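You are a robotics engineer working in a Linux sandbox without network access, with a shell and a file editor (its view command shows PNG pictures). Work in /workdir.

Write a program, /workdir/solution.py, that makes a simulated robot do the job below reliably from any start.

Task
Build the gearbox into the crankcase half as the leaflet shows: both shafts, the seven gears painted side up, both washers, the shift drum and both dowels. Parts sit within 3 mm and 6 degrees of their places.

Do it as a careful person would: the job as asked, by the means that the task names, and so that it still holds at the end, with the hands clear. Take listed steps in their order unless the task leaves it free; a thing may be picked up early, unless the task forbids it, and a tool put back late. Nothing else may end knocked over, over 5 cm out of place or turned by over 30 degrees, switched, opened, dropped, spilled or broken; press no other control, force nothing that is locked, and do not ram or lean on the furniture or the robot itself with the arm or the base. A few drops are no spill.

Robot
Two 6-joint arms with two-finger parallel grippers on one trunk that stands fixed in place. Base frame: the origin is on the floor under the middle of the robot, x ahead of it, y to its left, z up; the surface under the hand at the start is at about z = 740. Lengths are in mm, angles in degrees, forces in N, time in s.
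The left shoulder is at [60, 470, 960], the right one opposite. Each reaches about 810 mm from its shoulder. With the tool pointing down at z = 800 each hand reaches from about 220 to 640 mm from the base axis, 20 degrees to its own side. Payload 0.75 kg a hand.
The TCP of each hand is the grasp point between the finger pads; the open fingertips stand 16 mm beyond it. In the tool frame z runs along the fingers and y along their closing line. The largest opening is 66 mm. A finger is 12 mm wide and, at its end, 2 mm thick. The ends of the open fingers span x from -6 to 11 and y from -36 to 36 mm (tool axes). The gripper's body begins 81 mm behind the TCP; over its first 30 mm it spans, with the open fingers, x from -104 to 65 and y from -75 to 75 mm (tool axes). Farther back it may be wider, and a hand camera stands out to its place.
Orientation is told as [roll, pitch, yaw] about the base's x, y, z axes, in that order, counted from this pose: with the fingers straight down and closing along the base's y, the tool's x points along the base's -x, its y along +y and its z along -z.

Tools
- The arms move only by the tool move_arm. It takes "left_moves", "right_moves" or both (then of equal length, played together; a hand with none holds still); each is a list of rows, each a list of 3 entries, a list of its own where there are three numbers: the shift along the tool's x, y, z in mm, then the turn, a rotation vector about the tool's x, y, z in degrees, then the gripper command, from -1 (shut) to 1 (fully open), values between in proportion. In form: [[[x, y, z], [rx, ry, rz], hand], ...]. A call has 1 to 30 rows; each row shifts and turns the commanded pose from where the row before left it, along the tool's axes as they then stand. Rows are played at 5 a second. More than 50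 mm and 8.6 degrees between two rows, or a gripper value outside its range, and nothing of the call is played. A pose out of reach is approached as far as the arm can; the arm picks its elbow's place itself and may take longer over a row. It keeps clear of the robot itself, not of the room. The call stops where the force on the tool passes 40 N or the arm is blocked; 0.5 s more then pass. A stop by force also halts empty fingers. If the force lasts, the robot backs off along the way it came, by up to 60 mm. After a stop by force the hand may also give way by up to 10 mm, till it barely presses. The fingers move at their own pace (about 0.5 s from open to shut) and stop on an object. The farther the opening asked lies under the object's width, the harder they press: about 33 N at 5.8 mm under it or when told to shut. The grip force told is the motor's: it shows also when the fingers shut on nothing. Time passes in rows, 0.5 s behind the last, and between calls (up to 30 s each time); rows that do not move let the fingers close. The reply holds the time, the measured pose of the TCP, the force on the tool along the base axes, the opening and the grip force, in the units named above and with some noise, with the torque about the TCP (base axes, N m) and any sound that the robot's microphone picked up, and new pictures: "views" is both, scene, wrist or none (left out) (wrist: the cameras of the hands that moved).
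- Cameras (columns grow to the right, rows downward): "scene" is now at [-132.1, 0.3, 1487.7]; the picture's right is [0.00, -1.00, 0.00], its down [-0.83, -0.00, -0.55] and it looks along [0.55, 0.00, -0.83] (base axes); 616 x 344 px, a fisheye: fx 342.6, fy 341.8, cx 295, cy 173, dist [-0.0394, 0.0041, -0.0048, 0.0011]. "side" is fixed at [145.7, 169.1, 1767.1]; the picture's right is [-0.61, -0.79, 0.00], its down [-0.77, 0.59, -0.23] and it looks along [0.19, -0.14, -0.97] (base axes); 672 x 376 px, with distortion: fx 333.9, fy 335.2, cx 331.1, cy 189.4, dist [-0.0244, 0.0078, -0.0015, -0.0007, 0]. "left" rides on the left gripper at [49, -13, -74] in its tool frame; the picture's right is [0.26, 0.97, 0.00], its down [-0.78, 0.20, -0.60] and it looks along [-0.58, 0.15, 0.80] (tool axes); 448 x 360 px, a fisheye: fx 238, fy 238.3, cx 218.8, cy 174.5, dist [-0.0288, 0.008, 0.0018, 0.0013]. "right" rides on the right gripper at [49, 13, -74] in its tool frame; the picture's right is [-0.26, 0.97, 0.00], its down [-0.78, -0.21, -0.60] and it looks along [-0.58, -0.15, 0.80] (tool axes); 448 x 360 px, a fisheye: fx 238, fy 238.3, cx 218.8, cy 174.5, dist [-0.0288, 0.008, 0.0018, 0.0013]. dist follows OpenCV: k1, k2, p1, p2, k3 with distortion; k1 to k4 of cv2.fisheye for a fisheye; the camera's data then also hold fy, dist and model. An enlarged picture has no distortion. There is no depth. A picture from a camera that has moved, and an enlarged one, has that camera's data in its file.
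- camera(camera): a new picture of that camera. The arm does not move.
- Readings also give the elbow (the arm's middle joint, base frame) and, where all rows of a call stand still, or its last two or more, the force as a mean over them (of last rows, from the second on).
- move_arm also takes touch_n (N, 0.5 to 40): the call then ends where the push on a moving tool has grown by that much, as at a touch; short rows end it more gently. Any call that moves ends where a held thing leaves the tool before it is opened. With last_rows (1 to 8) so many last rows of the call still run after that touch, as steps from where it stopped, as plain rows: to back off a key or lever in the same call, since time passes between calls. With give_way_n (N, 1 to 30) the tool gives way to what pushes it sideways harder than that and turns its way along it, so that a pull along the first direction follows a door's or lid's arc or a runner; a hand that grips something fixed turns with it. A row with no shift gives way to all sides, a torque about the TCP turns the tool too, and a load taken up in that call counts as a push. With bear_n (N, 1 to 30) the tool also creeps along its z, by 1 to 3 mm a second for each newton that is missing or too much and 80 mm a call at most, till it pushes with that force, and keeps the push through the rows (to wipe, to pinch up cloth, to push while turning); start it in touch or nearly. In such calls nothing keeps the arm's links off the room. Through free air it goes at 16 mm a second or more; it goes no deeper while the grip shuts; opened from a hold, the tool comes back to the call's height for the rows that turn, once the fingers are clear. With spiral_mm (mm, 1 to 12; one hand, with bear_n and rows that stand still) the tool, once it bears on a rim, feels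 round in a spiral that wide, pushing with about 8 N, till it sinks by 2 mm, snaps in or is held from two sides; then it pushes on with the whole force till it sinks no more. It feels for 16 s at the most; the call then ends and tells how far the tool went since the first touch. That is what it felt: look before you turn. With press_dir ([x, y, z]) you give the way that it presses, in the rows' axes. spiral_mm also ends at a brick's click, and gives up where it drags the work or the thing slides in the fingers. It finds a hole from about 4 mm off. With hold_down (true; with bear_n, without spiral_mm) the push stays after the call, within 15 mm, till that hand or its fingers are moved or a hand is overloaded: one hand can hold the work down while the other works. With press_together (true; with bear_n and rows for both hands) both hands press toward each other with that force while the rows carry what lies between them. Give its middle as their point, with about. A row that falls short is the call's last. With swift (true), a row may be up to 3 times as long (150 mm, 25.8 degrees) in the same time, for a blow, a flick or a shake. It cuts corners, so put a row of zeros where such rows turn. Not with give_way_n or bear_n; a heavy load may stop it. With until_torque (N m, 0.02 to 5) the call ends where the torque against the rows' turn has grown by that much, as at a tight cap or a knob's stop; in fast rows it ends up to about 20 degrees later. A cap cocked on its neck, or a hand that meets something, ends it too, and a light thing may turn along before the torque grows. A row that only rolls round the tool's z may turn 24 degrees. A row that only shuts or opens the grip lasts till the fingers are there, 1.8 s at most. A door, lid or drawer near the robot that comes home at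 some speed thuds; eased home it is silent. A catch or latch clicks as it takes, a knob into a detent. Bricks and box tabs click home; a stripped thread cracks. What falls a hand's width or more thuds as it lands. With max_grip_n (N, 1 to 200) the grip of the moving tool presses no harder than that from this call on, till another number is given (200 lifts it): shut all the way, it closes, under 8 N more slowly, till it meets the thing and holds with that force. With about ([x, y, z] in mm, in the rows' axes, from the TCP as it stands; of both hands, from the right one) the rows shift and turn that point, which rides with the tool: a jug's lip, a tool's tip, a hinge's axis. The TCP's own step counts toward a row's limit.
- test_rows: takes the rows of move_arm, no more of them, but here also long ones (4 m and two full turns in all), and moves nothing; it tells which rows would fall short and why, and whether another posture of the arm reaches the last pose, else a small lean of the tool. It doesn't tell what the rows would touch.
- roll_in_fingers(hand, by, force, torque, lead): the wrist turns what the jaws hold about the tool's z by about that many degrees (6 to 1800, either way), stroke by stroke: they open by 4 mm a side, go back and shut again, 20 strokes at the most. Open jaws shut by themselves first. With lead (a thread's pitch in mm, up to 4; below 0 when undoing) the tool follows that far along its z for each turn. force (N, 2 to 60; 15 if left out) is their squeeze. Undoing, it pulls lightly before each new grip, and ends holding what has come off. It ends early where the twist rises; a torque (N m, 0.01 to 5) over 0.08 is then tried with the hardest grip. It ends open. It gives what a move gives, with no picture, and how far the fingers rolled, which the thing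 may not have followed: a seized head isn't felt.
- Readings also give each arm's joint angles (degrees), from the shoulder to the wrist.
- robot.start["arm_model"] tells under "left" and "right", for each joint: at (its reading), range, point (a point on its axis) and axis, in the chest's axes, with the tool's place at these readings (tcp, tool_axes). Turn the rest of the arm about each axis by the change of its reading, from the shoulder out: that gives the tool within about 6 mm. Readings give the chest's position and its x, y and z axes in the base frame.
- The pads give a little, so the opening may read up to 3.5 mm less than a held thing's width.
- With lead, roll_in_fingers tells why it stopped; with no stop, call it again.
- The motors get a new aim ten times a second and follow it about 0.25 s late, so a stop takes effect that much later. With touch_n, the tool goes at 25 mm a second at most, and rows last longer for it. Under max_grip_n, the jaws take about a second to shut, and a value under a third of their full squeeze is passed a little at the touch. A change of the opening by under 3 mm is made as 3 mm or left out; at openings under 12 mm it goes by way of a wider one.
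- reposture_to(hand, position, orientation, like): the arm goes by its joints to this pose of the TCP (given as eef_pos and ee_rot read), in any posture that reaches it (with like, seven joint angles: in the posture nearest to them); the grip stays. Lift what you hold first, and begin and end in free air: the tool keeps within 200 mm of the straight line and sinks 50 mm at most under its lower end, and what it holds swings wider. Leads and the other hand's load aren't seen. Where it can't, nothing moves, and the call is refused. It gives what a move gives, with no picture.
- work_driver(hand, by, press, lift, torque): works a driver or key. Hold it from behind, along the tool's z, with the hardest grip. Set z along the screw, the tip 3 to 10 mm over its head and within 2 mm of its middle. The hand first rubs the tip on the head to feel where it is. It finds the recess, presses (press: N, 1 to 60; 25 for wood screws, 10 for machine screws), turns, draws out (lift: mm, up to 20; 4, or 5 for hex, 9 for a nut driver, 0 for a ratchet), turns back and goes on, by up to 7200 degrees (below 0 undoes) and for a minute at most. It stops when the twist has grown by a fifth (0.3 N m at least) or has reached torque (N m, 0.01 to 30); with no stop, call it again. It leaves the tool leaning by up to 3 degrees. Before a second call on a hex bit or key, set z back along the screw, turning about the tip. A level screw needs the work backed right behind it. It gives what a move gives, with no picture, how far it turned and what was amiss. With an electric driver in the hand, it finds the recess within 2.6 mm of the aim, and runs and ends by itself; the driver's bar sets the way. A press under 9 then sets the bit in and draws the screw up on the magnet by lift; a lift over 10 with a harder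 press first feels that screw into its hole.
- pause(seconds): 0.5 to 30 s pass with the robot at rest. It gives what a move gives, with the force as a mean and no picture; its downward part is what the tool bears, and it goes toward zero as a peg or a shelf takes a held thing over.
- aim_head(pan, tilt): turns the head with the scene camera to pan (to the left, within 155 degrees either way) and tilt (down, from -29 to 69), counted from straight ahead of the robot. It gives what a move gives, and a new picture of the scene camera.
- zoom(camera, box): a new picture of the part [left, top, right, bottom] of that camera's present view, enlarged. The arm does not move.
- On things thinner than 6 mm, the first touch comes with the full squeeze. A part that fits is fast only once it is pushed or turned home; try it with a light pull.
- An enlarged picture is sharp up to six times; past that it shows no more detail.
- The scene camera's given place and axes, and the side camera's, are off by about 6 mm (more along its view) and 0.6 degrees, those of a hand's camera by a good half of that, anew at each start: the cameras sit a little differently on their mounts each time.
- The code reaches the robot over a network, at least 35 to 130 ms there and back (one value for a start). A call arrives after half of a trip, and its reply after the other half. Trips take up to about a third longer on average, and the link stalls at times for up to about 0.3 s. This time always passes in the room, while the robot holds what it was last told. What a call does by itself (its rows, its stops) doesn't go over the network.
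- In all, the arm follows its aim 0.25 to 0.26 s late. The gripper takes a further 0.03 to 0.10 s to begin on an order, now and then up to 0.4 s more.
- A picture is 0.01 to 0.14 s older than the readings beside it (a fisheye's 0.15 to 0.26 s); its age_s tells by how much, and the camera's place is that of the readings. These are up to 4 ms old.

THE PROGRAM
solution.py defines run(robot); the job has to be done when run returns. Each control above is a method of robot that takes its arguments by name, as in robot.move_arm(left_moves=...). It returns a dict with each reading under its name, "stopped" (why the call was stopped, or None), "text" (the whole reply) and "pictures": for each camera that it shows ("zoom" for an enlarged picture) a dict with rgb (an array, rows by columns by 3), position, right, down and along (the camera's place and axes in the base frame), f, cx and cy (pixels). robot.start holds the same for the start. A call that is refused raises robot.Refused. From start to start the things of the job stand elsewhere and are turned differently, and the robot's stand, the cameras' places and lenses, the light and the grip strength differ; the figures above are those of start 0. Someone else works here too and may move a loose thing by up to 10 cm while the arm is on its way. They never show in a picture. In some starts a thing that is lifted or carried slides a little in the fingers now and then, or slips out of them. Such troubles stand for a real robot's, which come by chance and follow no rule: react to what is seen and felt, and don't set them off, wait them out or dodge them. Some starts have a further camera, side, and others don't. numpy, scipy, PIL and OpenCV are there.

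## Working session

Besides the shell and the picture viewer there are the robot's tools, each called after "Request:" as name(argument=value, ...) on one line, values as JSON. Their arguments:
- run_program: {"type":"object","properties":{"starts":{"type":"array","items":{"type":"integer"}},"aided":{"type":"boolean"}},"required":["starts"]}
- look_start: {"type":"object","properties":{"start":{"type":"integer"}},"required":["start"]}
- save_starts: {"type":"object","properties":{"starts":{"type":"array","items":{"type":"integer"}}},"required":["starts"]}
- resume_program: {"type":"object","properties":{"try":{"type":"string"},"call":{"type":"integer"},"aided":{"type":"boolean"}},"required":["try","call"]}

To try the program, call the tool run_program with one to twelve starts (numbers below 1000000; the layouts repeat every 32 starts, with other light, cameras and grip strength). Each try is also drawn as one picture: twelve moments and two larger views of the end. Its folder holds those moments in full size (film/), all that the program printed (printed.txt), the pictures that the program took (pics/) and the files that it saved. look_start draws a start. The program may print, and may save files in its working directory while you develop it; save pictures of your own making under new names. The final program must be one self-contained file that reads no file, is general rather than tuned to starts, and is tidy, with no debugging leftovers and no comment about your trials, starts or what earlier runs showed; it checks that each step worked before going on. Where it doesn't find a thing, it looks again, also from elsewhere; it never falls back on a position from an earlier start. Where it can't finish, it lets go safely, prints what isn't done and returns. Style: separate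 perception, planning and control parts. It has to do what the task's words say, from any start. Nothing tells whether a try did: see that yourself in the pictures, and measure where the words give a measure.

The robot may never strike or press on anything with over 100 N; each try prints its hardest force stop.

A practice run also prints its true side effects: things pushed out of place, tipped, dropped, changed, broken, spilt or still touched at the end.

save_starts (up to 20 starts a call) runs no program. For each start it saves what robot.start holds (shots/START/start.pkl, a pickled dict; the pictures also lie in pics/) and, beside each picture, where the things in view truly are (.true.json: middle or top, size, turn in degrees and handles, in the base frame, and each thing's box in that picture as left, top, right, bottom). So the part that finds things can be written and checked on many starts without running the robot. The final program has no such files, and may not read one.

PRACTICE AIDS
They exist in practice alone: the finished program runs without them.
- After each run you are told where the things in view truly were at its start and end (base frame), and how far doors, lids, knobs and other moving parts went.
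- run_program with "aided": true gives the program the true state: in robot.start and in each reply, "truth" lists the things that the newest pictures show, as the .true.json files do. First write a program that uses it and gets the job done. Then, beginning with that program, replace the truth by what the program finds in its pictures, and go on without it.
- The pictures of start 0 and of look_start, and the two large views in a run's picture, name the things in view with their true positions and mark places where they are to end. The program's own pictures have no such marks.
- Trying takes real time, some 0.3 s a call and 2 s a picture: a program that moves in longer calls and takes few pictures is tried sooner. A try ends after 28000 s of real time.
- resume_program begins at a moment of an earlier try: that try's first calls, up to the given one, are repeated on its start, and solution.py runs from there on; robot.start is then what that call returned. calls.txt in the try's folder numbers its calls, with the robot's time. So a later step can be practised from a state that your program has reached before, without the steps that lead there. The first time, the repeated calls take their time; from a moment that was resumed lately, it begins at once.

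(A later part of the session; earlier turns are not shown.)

```bash
cd /workdir; ls; ls src dev runs 2>/dev/null | head -150; wc -l src/*.py; cat dev/mk.sh dev/base.py dev/rec.py
```

```text
__pycache__
dev
pics
runs
shots
solution.py
src
src_old1
start0
view
dev:
ba.py
base.py
boot.pkl
exp1.py
exp2.py
exp3.py
exp4.py
exp5.py
exp5b.py
exp6.py
exp7.py
exp8.py
exp9.py
f1.py
f2.py
f3.py
f4.py
f5.py
f6.py
f7.py
fd.py
fits.py
g1.py
g2.py
j1.py
j10.py
j2.py
j3.py
j4.py
j5.py
j6.py
j7.py
j8.py
j9.py
kin.py
layouts.py
mk.sh
mont.py
mt.py
off.py
p1.py
p2.py
p3.py
p4.py
rec.py
rows.py
s1.py
s2.py
t.sh
t1.py
t10.py
t11.py
t12.py
t13.py
t14.py
t2.py
t3.py
t4.py
t5.py
t6.py
t7.py
t8.py
t9.py
truths.py
vis0.py
xbase.py

runs:
003_start0
004_start0
005_start0
005_start32
006_start0
007_start0
008_start0
009_start0
010_start0
011_start0
012_start0
012_start1
012_start32
013_start0
013_start18
013_start28
013_start6
014_start0
014_start20
014_start24
014_start30
014_start4
014_start8
015_start10
015_start11
015_start12
015_start13
015_start14
015_start16
015_start17
015_start2
015_start25
015_start26
015_start3
015_start4
016_start0
016_start18
016_start2
016_start22
016_start24
016_start7

src:
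00_head.py
10_geometry.py
20_models.py
22_parts.py
24_bench.py
30_perception.py
32_partfit.py
34_finder.py
40_planning.py
50_control.py
60_job.py
   16 src/00_head.py
  150 src/10_geometry.py
   88 src/20_models.py
  252 src/22_parts.py
   93 src/24_bench.py
  329 src/30_perception.py
   71 src/32_partfit.py
  203 src/34_finder.py
  263 src/40_planning.py
  201 src/50_control.py
  407 src/60_job.py
 2073 total
#!/bin/bash
cd /workdir; cat src/*.py dev/rec.py "$@" > solution.py; python3 -m py_compile solution.py && python3 -m pyflakes solution.py 2>/dev/null | head
def show(part, view, pose):
    REC.note('fit', part.name, view.pose.p, view.pose.R, pose.p, pose.R, view.project(visible_edges(part.shape, view, pose).points))
def true_poses(job, truth):
    T = {t['name']: np.array(t['centre']) for t in truth}
    O = T['main shaft'] * [1,1,0] + [-85.0, 188.8, 0]
    left = list(truth)
    for part in job.parts:
        key = {'gear': part.name.replace(' gear', ' marked gear'), 'washer': 'thrust washer', 'dowel': 'case dowel'}.get(part.name.split()[-1], part.name)
        c = [t for t in left if t['name'] == key]
        if not c: trace('no truth', part.name); continue
        t = max(c, key=lambda t: t['centre'][1]); left.remove(t)
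        part.pose = Pose([*(np.array(t['centre']) - O)[:2], t['foot_top_z'][0]])
    return O
_follow = Arm.follow
def follow(s, postures, *a, **k):
    try: _follow(s, postures, *a, **k)
    finally: trace('    move', len(postures), s.tool.p, 'miss', s.model.tool(postures[-1]).p - s.tool.p, 'F', s.force, 'lead', s.command - s.q, 'w', s.width)
Arm.follow = follow
# ---- development only: records all calls, so that a try can be replayed offline ----
import pickle as _pickle, time as _time, traceback as _tb
np.set_printoptions(linewidth=200, suppress=True, precision=2)
_TRACE = open('trace.txt', 'w')
def _strip(r):
    r = dict(r)
    r['pictures'] = {n: {k: v for k, v in p.items() if k != 'rgb'} for n, p in r.get('pictures', {}).items()}
    return r
class Recorder:
    def __init__(s, robot):
        s._r = robot; s.start = robot.start; s.Refused = robot.Refused
        s.log = [('start', {}, _strip(robot.start))]; s.notes = []; s.truth = {}; s.t0 = _time.time()
        s._truth(robot.start)
    def _truth(s, r):
        if r.get('truth'): s.truth = r['truth']
    def __getattr__(s, name):
        def call(**k):
            try: r = getattr(s._r, name)(**k)
            except s.Refused as e:
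                s.log.append((name, k, {'refused': str(e)})); trace('REFUSED', name, e); raise
            s.log.append((name, k, _strip(r))); s._truth(r)
            if r.get('stopped'): trace('STOPPED', r['stopped'])
            return r
        return call
    def note(s, *a): s.notes.append((len(s.log) - 1,) + a)
    def save(s): _pickle.dump((s.log, s.notes), open('log.pkl', 'wb'))
REC = None
def trace(*a):
    print(f'{len(REC.log)-1:4d}', *a, file=_TRACE); _TRACE.flush()
def run(robot):
    global REC
    REC = Recorder(robot)
    try: main(REC)
    except Exception: print(_tb.format_exc()[-1500:]); trace(_tb.format_exc())
    finally: REC.save(); print('calls', len(REC.log), 'real', round(_time.time() - REC.t0), 'cpu', round(_time.process_time()))
```

```bash
cd /workdir; cat src/00_head.py src/10_geometry.py src/20_models.py
```

```text
"""Builds the gearbox into the crankcase half, in the order of the leaflet.

The file has six parts: geometry, models, perception, planning, control and the job itself.
Lengths are in mm and angles in degrees. Unless a name says otherwise, places are given in the
bench frame: its origin lies under the main shaft's bearing, z is the height above the floor,
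and the countershaft's bearing lies towards -y.
"""
import math
from dataclasses import dataclass

import cv2
import numpy as np
from scipy.ndimage import gaussian_filter1d
from scipy.spatial import ConvexHull
from scipy.spatial.transform import Rotation

# ======================================================================================
# Geometry
# ======================================================================================

UP = np.array([0.0, 0.0, 1.0])
RAD = np.pi / 180
norm = np.linalg.norm


def unit(v):
    return v / (norm(v, axis=-1, keepdims=True) + 1e-12)


def turn(vector):
    """Rotation matrix of a rotation vector in degrees."""
    return cv2.Rodrigues(np.asarray(vector, float) * RAD)[0]


def turn_vector(R):
    return Rotation.from_matrix(R).as_rotvec(degrees=True)


def about_y(angle):
    c, s = math.cos(angle * RAD), math.sin(angle * RAD)
    return np.array([[c, 0, s], [0, 1, 0], [-s, 0, c]])


def about_z(angle):
    c, s = math.cos(angle * RAD), math.sin(angle * RAD)
    return np.array([[c, -s, 0], [s, c, 0], [0, 0, 1]])


def angle_between(a, b):
    return math.atan2(norm(np.cross(a, b)), np.dot(a, b)) / RAD


def swing(a, b):
    """The smallest rotation that takes the direction a to the direction b."""
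    return turn(unit(np.cross(a, b) + [1e-10, 0, 0]) * angle_between(a, b))


def circle(count):
    """Unit vectors all round the z axis."""
    a = np.arange(count) * 2 * np.pi / count
    return np.column_stack([np.cos(a), np.sin(a), np.zeros(count)])


def grid(*axes):
    return np.stack(np.meshgrid(*axes, indexing="ij"), -1).reshape(-1, len(axes)).astype(float)


class Pose:
    """A place and an orientation. Small changes are 6-vectors in mm and degrees."""

    def __init__(self, p=(0, 0, 0), R=np.eye(3)):
        self.p, self.R = np.array(p, float), R

    def __matmul__(self, other):
        return Pose(self.p + self.R @ other.p, self.R @ other.R)

    @property
    def axis(self):
        return self.R[:, 2]

    def inverse(self):
        return Pose(-self.p @ self.R, self.R.T)

    def apply(self, points):
        return np.asarray(points, float) @ self.R.T + self.p

    def local(self, points):
        return (np.asarray(points, float) - self.p) @ self.R

    def along(self, distance):
        return self.p + self.axis * distance

    def shifted(self, shift):
        return Pose(self.p + shift, self.R)

    def raised(self, height):
        return Pose(self.p + UP * height, self.R)

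    def nudged(self, change):
        return Pose(self.p + change[:3], turn(change[3:]) @ self.R)

    def change_to(self, other):
        return np.concatenate([other.p - self.p, turn_vector(other.R @ self.R.T)])

    def towards(self, other, share):
        return self.nudged(self.change_to(other) * share)


FINGERS_DOWN = np.diag([-1.0, 1.0, -1.0])
SIDES = {"left": 1, "right": -1}
SHOULDER = np.array([60.0, 470.0, 960.0])
UPPER_ARM = np.array([59.55, 0.0, 300.0])
FOREARM = 300.0
WRIST_TO_TCP = 199.7
JOINT_LOW = np.array([-120.0, -60.0, 21.0, -150.0, 14.0, -168.0])
JOINT_HIGH = np.array([150.0, 66.0, 160.0, 150.0, 121.0, 168.0])
JOINT_STIFFNESS = np.array([43, 220, 200, 10, 37, 10]) * 1000 * RAD**2  # N mm a square degree


def shoulder(hand):
    return SHOULDER * [1, SIDES[hand], 1]


def forward(hand, q):
    """The tool's pose at these joint angles, with each joint's axis and pivot (base frame)."""
    s = SIDES[hand]
    waist = about_z(-s * q[0])
    upper = waist @ about_y(q[1])
    fore = upper @ about_y(q[2])
    rolled = fore @ about_z(-s * q[3])
    bent = rolled @ about_y(q[4])
    root = shoulder(hand)
    elbow = root + upper @ UPPER_ARM
    wrist = elbow + fore[:, 2] * FOREARM
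    tool = Pose(wrist + bent[:, 2] * WRIST_TO_TCP, bent @ about_z(-s * q[5]))
    axes = [-s * UP, waist[:, 1], waist[:, 1], -s * fore[:, 2], rolled[:, 1], -s * bent[:, 2]]
    return tool, np.array(axes), np.array([root, root, elbow, elbow, wrist, wrist])


def inverse(hand, tool):
    """Joint angles (elbow up) for a tool pose in the base frame; None if it is too far."""
    s = SIDES[hand]
    x, y, z = tool.along(-WRIST_TO_TCP) - shoulder(hand)
    reach, upper = math.hypot(x, y), math.hypot(UPPER_ARM[0], UPPER_ARM[2])
    cosine = (reach**2 + z**2 - upper**2 - FOREARM**2) / (2 * upper * FOREARM)
    if abs(cosine) > 1:
        return None
    bend = math.acos(cosine)
    rise = math.atan2(reach, z) - math.atan2(FOREARM * math.sin(bend), upper + FOREARM * cosine)
    crank, azimuth = math.atan2(UPPER_ARM[0], UPPER_ARM[2]), math.atan2(y, x)
    M = (about_z(azimuth / RAD) @ about_y((rise + bend) / RAD)).T @ tool.R
    return np.degrees([-s * azimuth, rise - crank, bend + crank, -s * math.atan2(M[1, 2], M[0, 2]),
                       math.acos(max(-1, min(1, M[2, 2]))), -s * math.atan2(M[2, 1], -M[2, 0])])


def within_limits(q, margin=0.0):
    return q is not None and bool(((q > JOINT_LOW + margin) & (q < JOINT_HIGH - margin)).all())


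def tool_turn(heading, tilt):
    """Fingers down, hand camera behind them as seen along the heading, then tilted forward.

    The closing line of the fingers stays level."""
    return about_z(heading) @ about_y(-tilt) @ FINGERS_DOWN


# ======================================================================================
# Models: the crankcase, the bench round it, the parts and the gripper
# ======================================================================================

BRIGHTER = np.ones(3) / math.sqrt(3)
ANY_CONTRAST = np.zeros(3)


class Edges:
    """Points on the edges of a thing. Towards `across` the colour changes by `contrast`.

    A contrast is a direction in red, green and blue, or a pair of them if either may show."""

    def __init__(self, points, tangents, across, contrast):
        self.points, self.tangents, self.across = points, tangents, across
        self.contrast = np.broadcast_to(contrast, (len(points), 2, 3))

    def __len__(self):
        return len(self.points)

    def __getitem__(self, keep):
        return Edges(self.points[keep], self.tangents[keep], self.across[keep], self.contrast[keep])

    def placed(self, pose):
        return Edges(pose.apply(self.points), self.tangents @ pose.R.T, self.across @ pose.R.T,
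                     self.contrast)

    @staticmethod
    def join(pieces):
        return Edges(*(np.vstack([getattr(piece, name) for piece in pieces])
                       for name in ("points", "tangents", "across", "contrast")))

    @staticmethod
    def ring(centre, radius, contrast, count):
        """A level circle whose outside differs from its inside by `contrast`."""
        out = circle(count)
        return Edges(np.array(centre) + out * radius, np.cross(UP, out), out, contrast)

    @staticmethod
    def line(start, end, across, contrast, count):
        share = (np.arange(count)[:, None] + 0.5) / count
        ones = np.ones((count, 1))
        return Edges(start + (end - start) * share, unit(end - start) * ones, across * ones, contrast)


MAT_Z, BOARD_Z, BEARING_Z, RIM_Z, RACK_Z = 740.0, 759.0, 781.7, 802.2, 760.2
MAIN_BEARING, COUNTER_BEARING, DRUM_BEARING = (0.0, 0.0), (0.0, -38.8), (38.04, -78.05)
BIG_BEARING = (0.04, 64.13)
DOWEL_BOSSES = [(-61.16, 104.1), (-68.2, -111.11)]
LUGS = [(12.02, 132.38), (66.14, 88.16), (75.22, 16.02), (80.03, -54.04), (19.96, -118.19),
        (-73.24, 41.05), (-76.18, -39.0)]
RIM_WIDTH = 6.51
RIM = np.array([
    (14.9, 124.0), (19.4, 122.5), (31.6, 117.0), (42.9, 108.1), (53.9, 93.7), (59.8, 78.8),
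    (62.2, 59.6), (67.6, 7.0), (71.3, -76.3), (71.1, -85.5), (66.7, -94.5), (63.1, -99.4),
    (56.0, -106.5), (47.0, -109.1), (38.5, -109.9), (-40.9, -109.7), (-48.3, -108.9),
    (-54.1, -105.7), (-59.3, -101.6), (-63.3, -96.1), (-67.3, -89.1), (-67.4, -81.5),
    (-65.5, 25.0), (-61.8, 61.9), (-59.4, 79.7), (-53.5, 93.6), (-43.4, 107.5), (-30.9, 117.4),
    (-17.5, 123.1), (-13.1, 124.2), (1.4, 125.9)])


def case_edges():
    """The edges of the crankcase by which a camera finds its own place."""
    pieces = []
    for centre, outer, inner in [(MAIN_BEARING, 15.43, 10.29), (COUNTER_BEARING, 15.43, 10.29),
                                 (DRUM_BEARING, 13.93, 8.71)]:
        pieces += [Edges.ring((*centre, BEARING_Z), outer, BRIGHTER, 24),
                   Edges.ring((*centre, BEARING_Z), inner, -BRIGHTER, 16)]
    pieces.append(Edges.ring((*BIG_BEARING, 784.9), 12.67, BRIGHTER, 16))
    for centres, z, outer, inner in [(LUGS, 802.04, 6.34, 2.69), (DOWEL_BOSSES, 801.7, 10.04, 5.32)]:
        for centre in centres:
            ring = Edges.ring((*centre, z), outer, -BRIGHTER, 20)
            depth = [cv2.pointPolygonTest(RIM.astype(np.float32), tuple(p[:2]), True) for p in ring.points]
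            pieces += [ring[np.array(depth) < -RIM_WIDTH - 1], Edges.ring((*centre, z), inner, BRIGHTER, 10)]
    eyes = np.array(LUGS + DOWEL_BOSSES)
    corners = np.column_stack([RIM, np.full(len(RIM), RIM_Z)])
    for start, end in zip(corners, np.roll(corners, -1, 0)):
        out, count = np.cross(UP, unit(end - start)), max(1, round(norm(end - start) / 6))
        for line in (Edges.line(start, end, out, BRIGHTER, count),
                     Edges.line(start + out * RIM_WIDTH, end + out * RIM_WIDTH, out, -BRIGHTER, count)):
            pieces.append(line[norm(line.points[:, None, :2] - eyes, axis=2).min(1) > 11])
    return Edges.join(pieces)


CASE_EDGES = case_edges()
CASE_MIDDLE = np.array([0.0, 5.0, 795.0])
```

```bash
cd /workdir; cat src/22_parts.py src/24_bench.py
```

```text
@dataclass(frozen=True)
class Colour:
    """A range of hues (degrees), of saturations (per cent) and of brightness (0 to 255)."""
    hue: tuple = (0, 360)
    saturation: tuple = (0, 100)
    brightness: tuple = (0, 1000)

    def shows(self, hsv):
        hue, saturation, brightness = np.moveaxis(hsv, -1, 0)
        return (((hue - self.hue[0]) % 360 <= self.hue[1] - self.hue[0])
                & (saturation * 100 >= self.saturation[0]) & (saturation * 100 <= self.saturation[1])
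                & (brightness >= self.brightness[0]) & (brightness <= self.brightness[1]))


WHITE = Colour(saturation=(0, 18), brightness=(160, 1000))
STEEL = (Colour(saturation=(0, 10)), Colour((-20, 70), (0, 33)))
DARK_STEEL = (Colour(saturation=(0, 12), brightness=(0, 135)), Colour((-20, 70), (0, 33), (0, 135)))


class Shape:
    """A turned part. In its own frame z runs along the axis, up from the end that goes in first.

    profile: (z, outer radius) pairs. rings: (z, radius, contrast outwards, side) of the circles
    that show on it, where side is 1 or -1 if only the half towards or away from the eye is sharp.
    flanks: (z from, z to, radius, contrast) of the stretches whose outline shows. grips: (z, width).
    marks: (z, radius) of circles on it that have one of its colours."""

    def __init__(self, profile, bore, rings, flanks, grips, marks, colours):
        self.heights, self.radii = np.array(profile, float).T
        self.bore, self.rings, self.flanks, self.grips, self.colours = bore, rings, flanks, grips, colours
        self.marks = np.vstack([circle(12) * radius + UP * z for z, radius in marks])
        self.length, self.radius = self.heights[-1], self.radii.max()
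        self.middle = UP * self.length / 2
        self.skin = self.surface(1.0)
        self.hull = self.surface(4.0)

    def surface(self, spacing):
        outline = [(0, 0), *zip(self.heights, self.radii), (self.length, 0)]
        points = []
        for a, b in zip(outline, outline[1:]):
            for z, radius in np.linspace(a, b, int(math.dist(a, b) / spacing) + 2):
                points.append(circle(int(2 * np.pi * radius / spacing) + 1) * radius + UP * z)
        return np.vstack(points)

    def contains(self, points, margin):
        z, radius = points[..., 2], np.hypot(points[..., 0], points[..., 1])
        return ((z > -margin) & (z < self.length + margin) & (radius > self.bore - margin)
                & (radius < np.interp(z, self.heights, self.radii) + margin))

    def hides(self, points, eye, margin):
        """Which points this part keeps from the eye; all in the part's own frame."""
        rays, size = unit(eye - points), math.hypot(self.radius, self.length / 2) + 2
        nearest = ((self.middle - points) * rays).sum(1)
        close = norm(points + rays * nearest[:, None] - self.middle, axis=1) < size
        steps = nearest[close, None] + np.arange(-size, size, 0.8)
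        inside = self.contains(points[close, None] + rays[close, None] * steps[..., None], margin)
        close[close] = (inside & (steps > 0.5)).any(1)
        return close

    def edges(self, eye):
        """The edges that show from this place in the part's own frame."""
        towards, distance = unit(eye * [1, 1, 0] + [1e-9, 0, 0]), max(math.hypot(*eye[:2]), 1e-6)
        pieces = []
        for z, radius, contrast, side in self.rings:
            ring = Edges.ring((0, 0, z), radius, contrast, int(24 + 1.5 * radius))
            facing = unit((eye - ring.points) * [1, 1, 0])
            pieces.append(ring[side * (ring.across * facing).sum(1) > -0.1])
        for low, high, radius, contrast in self.flanks:
            if distance > 1.5 * radius:
                for sign in (1, -1):
                    out = about_z(sign * math.acos(radius / distance) / RAD) @ towards
                    pieces.append(Edges.line(out * radius + UP * low, out * radius + UP * high, out,
                                             contrast, int((high - low) / 2) + 2))
        edges = Edges.join(pieces)
        return edges[~self.hides(edges.points, eye, -0.35)]

    def marks_seen(self, eye):
        return self.marks[~self.hides(self.marks, eye, -0.35)]

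    def halo(self, edges, eye):
        """Points a little outside the outline that these edges have from this place."""
        points = edges.points + edges.across * 2.5
        return points[~self.hides(points + unit(points - eye) * 200, eye, 1.0)]


def gear(diameter, paint, colour):
    """paint is the hub's red, green and blue; the white gear's hub has no painted ring round it."""
    teeth, paint = diameter / 2, np.array(paint, float)
    if colour is WHITE:
        rings = [(15, 8.78, BRIGHTER, 1), (15, 11.6, -BRIGHTER, 0), (12, 8.78, BRIGHTER, -1)]
    else:
        rings = [(15, 8.78, unit(paint), 1), (12, 14.6, -unit(paint - paint.mean()), 0), (12, 8.78, unit(paint), -1)]
    return Shape([(0, teeth), (11.9, teeth), (12, 11.8), (15, 11.8)], 8.78, rings, [], [(8, diameter)],
                 [(15, 10.3)], (colour,))


BRASS = np.array([(0.57, 0.42, -0.71), (0.25, 0.22, 0.12)])
BLUER_OR_BRIGHTER = unit(np.array([(-0.6, 0.1, 0.9), (1, 1, 1)]))
BLUER_OR_DARKER = unit(np.array([(-0.9, -0.2, 0.6), (-1, -0.9, -0.7)]))
GEARS = {"red": gear(56, (190, 40, 30), Colour((-15, 13), (38, 100))),
         "yellow": gear(49, (215, 185, 30), Colour((41, 70), (48, 100))),
         "green": gear(42, (35, 135, 50), Colour((95, 160), (28, 100))),
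         "blue": gear(36, (45, 100, 205), Colour((205, 235), (44, 100), (110, 1000))),
         "white": gear(27, (200, 200, 200), WHITE),
         "orange": gear(34, (215, 115, 30), Colour((14, 40), (50, 100), (120, 1000))),
         "purple": gear(41, (120, 55, 160), Colour((255, 315), (25, 100)))}
MAIN_SHAFT = Shape(
    [(0, 6), (1.5, 7.5), (15.9, 7.5), (16, 10.3), (33, 10.3), (33.1, 8.5), (87, 8.5), (89, 7.5),
     (116.5, 7.5), (118, 6)], 0,
    [(118, 5.95, ANY_CONTRAST, 1), (116.4, 7.55, ANY_CONTRAST, 0), (112, 7.6, BRIGHTER, 1),
     (100, 7.65, -BRIGHTER, 1), (32.5, 10.2, ANY_CONTRAST, 1)],
    [(36, 85, 8.45, ANY_CONTRAST), (91, 116, 7.6, ANY_CONTRAST), (2, 15, 7.5, ANY_CONTRAST)],
    [(47, 17), (62, 17), (78, 17)],
    [(118, 3), (106, 7.5), (94, 7.5)], STEEL)
COUNTERSHAFT = Shape(
    [(0, 6), (1.5, 7.5), (15.9, 7.5), (16, 12.5), (18, 12.5), (18.1, 8.5), (87, 8.5), (89, 7.5),
     (100.5, 7.5), (102, 6)], 0,
    [(102, 5.95, ANY_CONTRAST, 1), (100.4, 7.55, ANY_CONTRAST, -1), (99.5, 7.6, -BRIGHTER, 1),
     (92, 7.65, BRIGHTER, 1), (18, 12.3, ANY_CONTRAST, 0)],
    [(21, 85, 8.45, ANY_CONTRAST), (91, 99, 7.6, ANY_CONTRAST), (2, 15, 7.5, ANY_CONTRAST)],
    [(45, 17), (60, 17), (76, 17)],
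    [(102, 3), (96, 7.5), (18, 10.5)], STEEL)
WASHER = Shape(
    [(0, 13.65), (2, 13.65)], 9.15,
    [(0.2, 13.65, -BRASS, 1), (1.9, 13.65, -BRASS, -1), (1.9, 9.15, BRASS, 1), (0.2, 9.15, BRASS, -1)],
    [], [(1, 27.3)], [(2, 11.4)], (Colour((36, 70), (8, 70)), Colour(saturation=(0, 25), brightness=(160, 1000))))
DOWEL = Shape(
    [(0, 4.5), (0.5, 4.95), (19.5, 4.95), (20, 4.5)], 3.95,
    [(20, 3.95, BRIGHTER, 0), (20, 4.95, BLUER_OR_DARKER, 0)], [(1, 19, 4.95, ANY_CONTRAST)], [(17, 9.9)],
    [(20, 4.2)], STEEL)
DRUM = Shape(
    [(0, 5), (1, 6), (13.9, 6), (14, 17.5), (73, 17.5), (74, 16.8), (74.1, 9), (90.3, 9), (91, 8.3)], 0,
    [(91, 8.3, ANY_CONTRAST, 0), (73.5, 17.2, ANY_CONTRAST, 0), (14.3, 17.4, ANY_CONTRAST, 1)],
    [(16, 72, 17.5, BLUER_OR_BRIGHTER), (76, 90, 9, ANY_CONTRAST), (1, 13, 6, BLUER_OR_BRIGHTER)],
    [(57, 35), (44, 35)],
    [(20, 17.5), (36, 17.5), (52, 17.5), (68, 17.5), (74.1, 13), (84, 9), (91, 5)], DARK_STEEL)


@dataclass
class Seat:
    """Where a part rests. On its way down it meets the seat with its origin at the height `mouth`.

    Gears and washers go over the part `carrier`."""
    pose: Pose
    mouth: float
    carrier: object = None

    @property
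    def depth(self):
        return self.mouth - self.pose.p[2]


class Part:
    """A part of the gearbox, where it belongs and where it was last seen."""

    def __init__(self, name, shape, place, height, mouth, carrier=None):
        self.name, self.shape = name, shape
        self.seat = Seat(Pose((*place, height)), mouth, carrier)
        self.pose = None
        self.fitted = False

    @property
    def middle(self):
        return self.pose.apply(self.shape.middle)

    def hides(self, points, eye):
        if self.pose is None:
            return np.zeros(len(points), bool)
        return self.shape.hides(self.pose.local(points), self.pose.local(eye), 1.0)


def gearbox():
    """All parts in the order of the leaflet."""
    foot = BEARING_Z - 15.6
    main = Part("main shaft", MAIN_SHAFT, MAIN_BEARING, foot, BEARING_Z)
    counter = Part("countershaft", COUNTERSHAFT, COUNTER_BEARING, foot, BEARING_Z)

    def threaded(name, shape, shaft, height):
        return Part(name, shape, shaft.seat.pose.p[:2], foot + height, foot + shaft.shape.length, shaft)

    stacks = [(counter, 18.1, ("red", "yellow", "green", "blue")), (main, 33.2, ("white", "orange", "purple"))]
    return [main, counter,
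            *(threaded(f"{colour} gear", GEARS[colour], shaft, lowest + 15.25 * k)
              for shaft, lowest, colours in stacks for k, colour in enumerate(colours)),
            threaded("countershaft's washer", WASHER, counter, 79),
            threaded("main shaft's washer", WASHER, main, 79),
            Part("shift drum", DRUM, DRUM_BEARING, BEARING_Z - 14, BEARING_Z),
            Part("left dowel", DOWEL, DOWEL_BOSSES[0], RIM_Z - 8, RIM_Z),
            Part("right dowel", DOWEL, DOWEL_BOSSES[1], RIM_Z - 8, RIM_Z)]


OPEN = 66.0
FINGERTIP = 16.3
PINCH = np.array([2.5, 0.0, 11.0])


class Block:
    """A convex piece of the gripper between two rectangles, each (z, x from, x to, y from, y to)."""

    def __init__(self, near, far, spacing):
        near, far = np.array(near, float), np.array(far, float)
        corners = [(x, y, r[0]) for r in (near, far) for x in r[1:3] for y in r[3:5]]
        self.planes = np.unique(ConvexHull(corners).equations.round(6), axis=0)
        points, layers = [], np.linspace(near, far, int(abs(far[0] - near[0]) / spacing) + 2)
        for k, (z, *sides) in enumerate(layers):
            xs, ys = (np.linspace(a, b, int((b - a) / spacing) + 2) for a, b in (sides[:2], sides[2:]))
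            layer = grid(xs, ys, [z])
            rim = np.isin(layer[:, 0], sides[:2]) | np.isin(layer[:, 1], sides[2:])
            points.append(layer[rim | (k == 0)])
        self.points = np.vstack(points)

    def hides(self, points, eye, margin):
        start = points @ self.planes[:, :3].T + self.planes[:, 3] - margin
        end = self.planes[:, :3] @ eye + self.planes[:, 3] - margin
        crossing = start / (start - end + 1e-12)
        enter = np.where(start > 0, np.where(end > 0, 2, crossing), 0).max(1)
        leave = np.where((start <= 0) & (end > 0), crossing, 1).min(1)
        return enter < leave


FINGER = [Block((FINGERTIP, -3.3, 8.3, 0, 2), (-5, -11, 12.5, 0, 11), 2.0),
          Block((-5, -11, 12.5, 0, 11), (-42, -27, 21, 0, 27), 4.0),
          Block((-44, -29, 28, 0, 30), (-81, -29, 28, 0, 32), 8.0)]
HOUSING = [Block((-81, -32, 32, -75, 75), (-115, -32, 32, -75, 75), 9.0),
           Block((-72, 35, 65, -28, 28), (-111, 30, 65, -28, 28), 9.0),
           Block((-85, -104, -55, -25, 25), (-140, -104, -30, -25, 25), 9.0),
           Block((-115, -40, 40, -40, 40), (-230, -40, 40, -40, 40), 14.0)]
FINGER_POINTS = np.vstack([block.points for block in FINGER])
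HOUSING_POINTS = np.vstack([block.points for block in HOUSING])


def gripper_points(width):
    """Points all over the gripper, in the tool's frame, at this opening."""
    finger = FINGER_POINTS + [0, width / 2, 0]
    return np.vstack([finger, finger * [1, -1, 1], HOUSING_POINTS])


@dataclass
class Fingers:
    """The fingers, as something that stands in the camera's way."""
    tool: Pose
    width: float

    def hides(self, points, eye):
        hidden = np.zeros(len(points), bool)
        for sign in (1, -1):
            local, seen_from = (self.tool.local(p) * [1, sign, 1] - [0, self.width / 2, 0] for p in (points, eye))
            for block in FINGER:
                hidden |= block.hides(local, seen_from, 0.8)
        return hidden


FURNITURE = [  # x from, x to, y from, y to, top
    (-85, 86, -128, 143, BOARD_Z),  # the board under the crankcase
    (-43, 113, -257, -161, RACK_Z),  # the shafts' rack
    (-91, -59, -257, -161, 750.4),  # the dowels' rack
    (-158, -110, -186.6, -181, 747), (-158, -110, -236.6, -231, 747),  # the washers' rails
    (-24, 205, -900, -300, 753), (10, 195, -900, -328, 790),  # the wiring board and what is on it
    (-175, -70, -900, -352, 753), (-70, -35, -900, -368, 753),  # its leads
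    (222, 420, -900, -352, 1000)]  # its card
SHAFT_HOLES = [Seat(Pose((85.0, -188.8, 744)), RACK_Z), Seat(Pose((35.0, -238.8, 744)), RACK_Z)]
RACK_HOLES = {MAIN_SHAFT: SHAFT_HOLES, COUNTERSHAFT: SHAFT_HOLES, DRUM: [Seat(Pose((-15.1, -188.8, 746)), RACK_Z)]}
MAT = (-213, 240, -400, 298)  # the part of it that is searched
CASE_FLOOR_Z = 781.0
LEAFLET_WIDTH, LEAFLET_DEPTH = 420.0, 195.0
LEAFLET_SLOPE = np.array([134.0, 0.0, 265.0])  # from the sheet's foot to its top
PLATFORM = (-400, 182, -720, 720, 835)  # the robot's own, in the base frame


class Relief:
    """The height of everything over the bench, on a grid."""
    STEP = 1.25
    CORNER = np.array([-480.0, -900.0])
    CELLS = (760, 1280)
    MARGINS = (0, 1.5, 3, 6, 10, 18)

    def __init__(self, heights):
        self.heights = heights
        self.grown = {0: heights}

    @classmethod
    def of_bench(cls, base):
        """The fixed things. base is the robot's base frame in the bench frame."""
        relief = cls(np.full(cls.CELLS, MAT_Z, np.float32))
        for *sides, top in FURNITURE:
            relief.fill(rectangle(*sides), top)
        relief.fill(base.apply(rectangle(*PLATFORM[:4])), PLATFORM[4])
        rim = np.column_stack([RIM, np.zeros(len(RIM))])
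        outward = np.cross(UP, unit(np.roll(rim, -1, 0) - np.roll(rim, 1, 0)))
        relief.fill(rim + outward * RIM_WIDTH, RIM_Z)
        relief.fill(rim, CASE_FLOOR_Z)
        for centres, radius, top in [(LUGS, 6.3, RIM_Z), (DOWEL_BOSSES, 10, RIM_Z), ([BIG_BEARING], 32, 785)]:
            for centre in centres:
                relief.fill(circle(24) * radius + (*centre, 0), top)
        return relief

    def fill(self, corners, top):
        cells = (corners[:, :2] - self.CORNER) / self.STEP
        cv2.fillPoly(self.heights, [np.round(cells[:, ::-1] * 16).astype(np.int32)], float(top), shift=4)
        self.grown = {0: self.heights}

    def add_leaflet(self, foot):
        for x in np.arange(-2, LEAFLET_DEPTH, 3):
            top = MAT_Z + LEAFLET_SLOPE[2] * min(1, (x + 7) / LEAFLET_SLOPE[0])
            self.fill(foot.apply(rectangle(x, x + 4, -LEAFLET_WIDTH / 2 - 3, LEAFLET_WIDTH / 2 + 3)), top)

    def cells(self, points):
        index = np.round((points[..., :2] - self.CORNER) / self.STEP).astype(int)
        return tuple(np.clip(index[..., k], 0, self.CELLS[k] - 1) for k in (0, 1))

    def with_parts(self, parts):
        heights = self.heights.copy()
        for part in parts:
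            if part.pose is not None:
                skin = part.pose.apply(part.shape.skin)
                np.maximum.at(heights, self.cells(skin), skin[:, 2])
        return Relief(heights)

    def height(self, points, margin=0):
        """The greatest height within the margin of each point; the least if the margin is below 0."""
        if margin not in self.grown:
            disc = cv2.getStructuringElement(cv2.MORPH_ELLIPSE, (2 * round(abs(margin) / self.STEP) + 1,) * 2)
            self.grown[margin] = (cv2.dilate if margin > 0 else cv2.erode)(self.heights, disc)
        return self.grown[margin][self.cells(points)]

    def clearance(self, points, wariness=1.0):
        """The widest margin that all these points keep; -1 if one of them touches.

        wariness is the share of the margin that each point has to keep downwards as well."""
        kept = -1
        for margin in self.MARGINS:
            if (points[..., 2] - wariness * margin < self.height(points, margin) - 0.3).any():
                break
            kept = margin
        return kept

    def hides(self, points, eye):
        march = points[:, None] + unit(eye - points)[:, None] * np.arange(4.0, 100.0, 3.0)[:, None]
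        return (march[..., 2] < self.height(march) - 2).any(1)


def rectangle(x_from, x_to, y_from, y_to):
    return np.array([(x_from, y_from, 0), (x_to, y_from, 0), (x_to, y_to, 0), (x_from, y_to, 0)], float)
```

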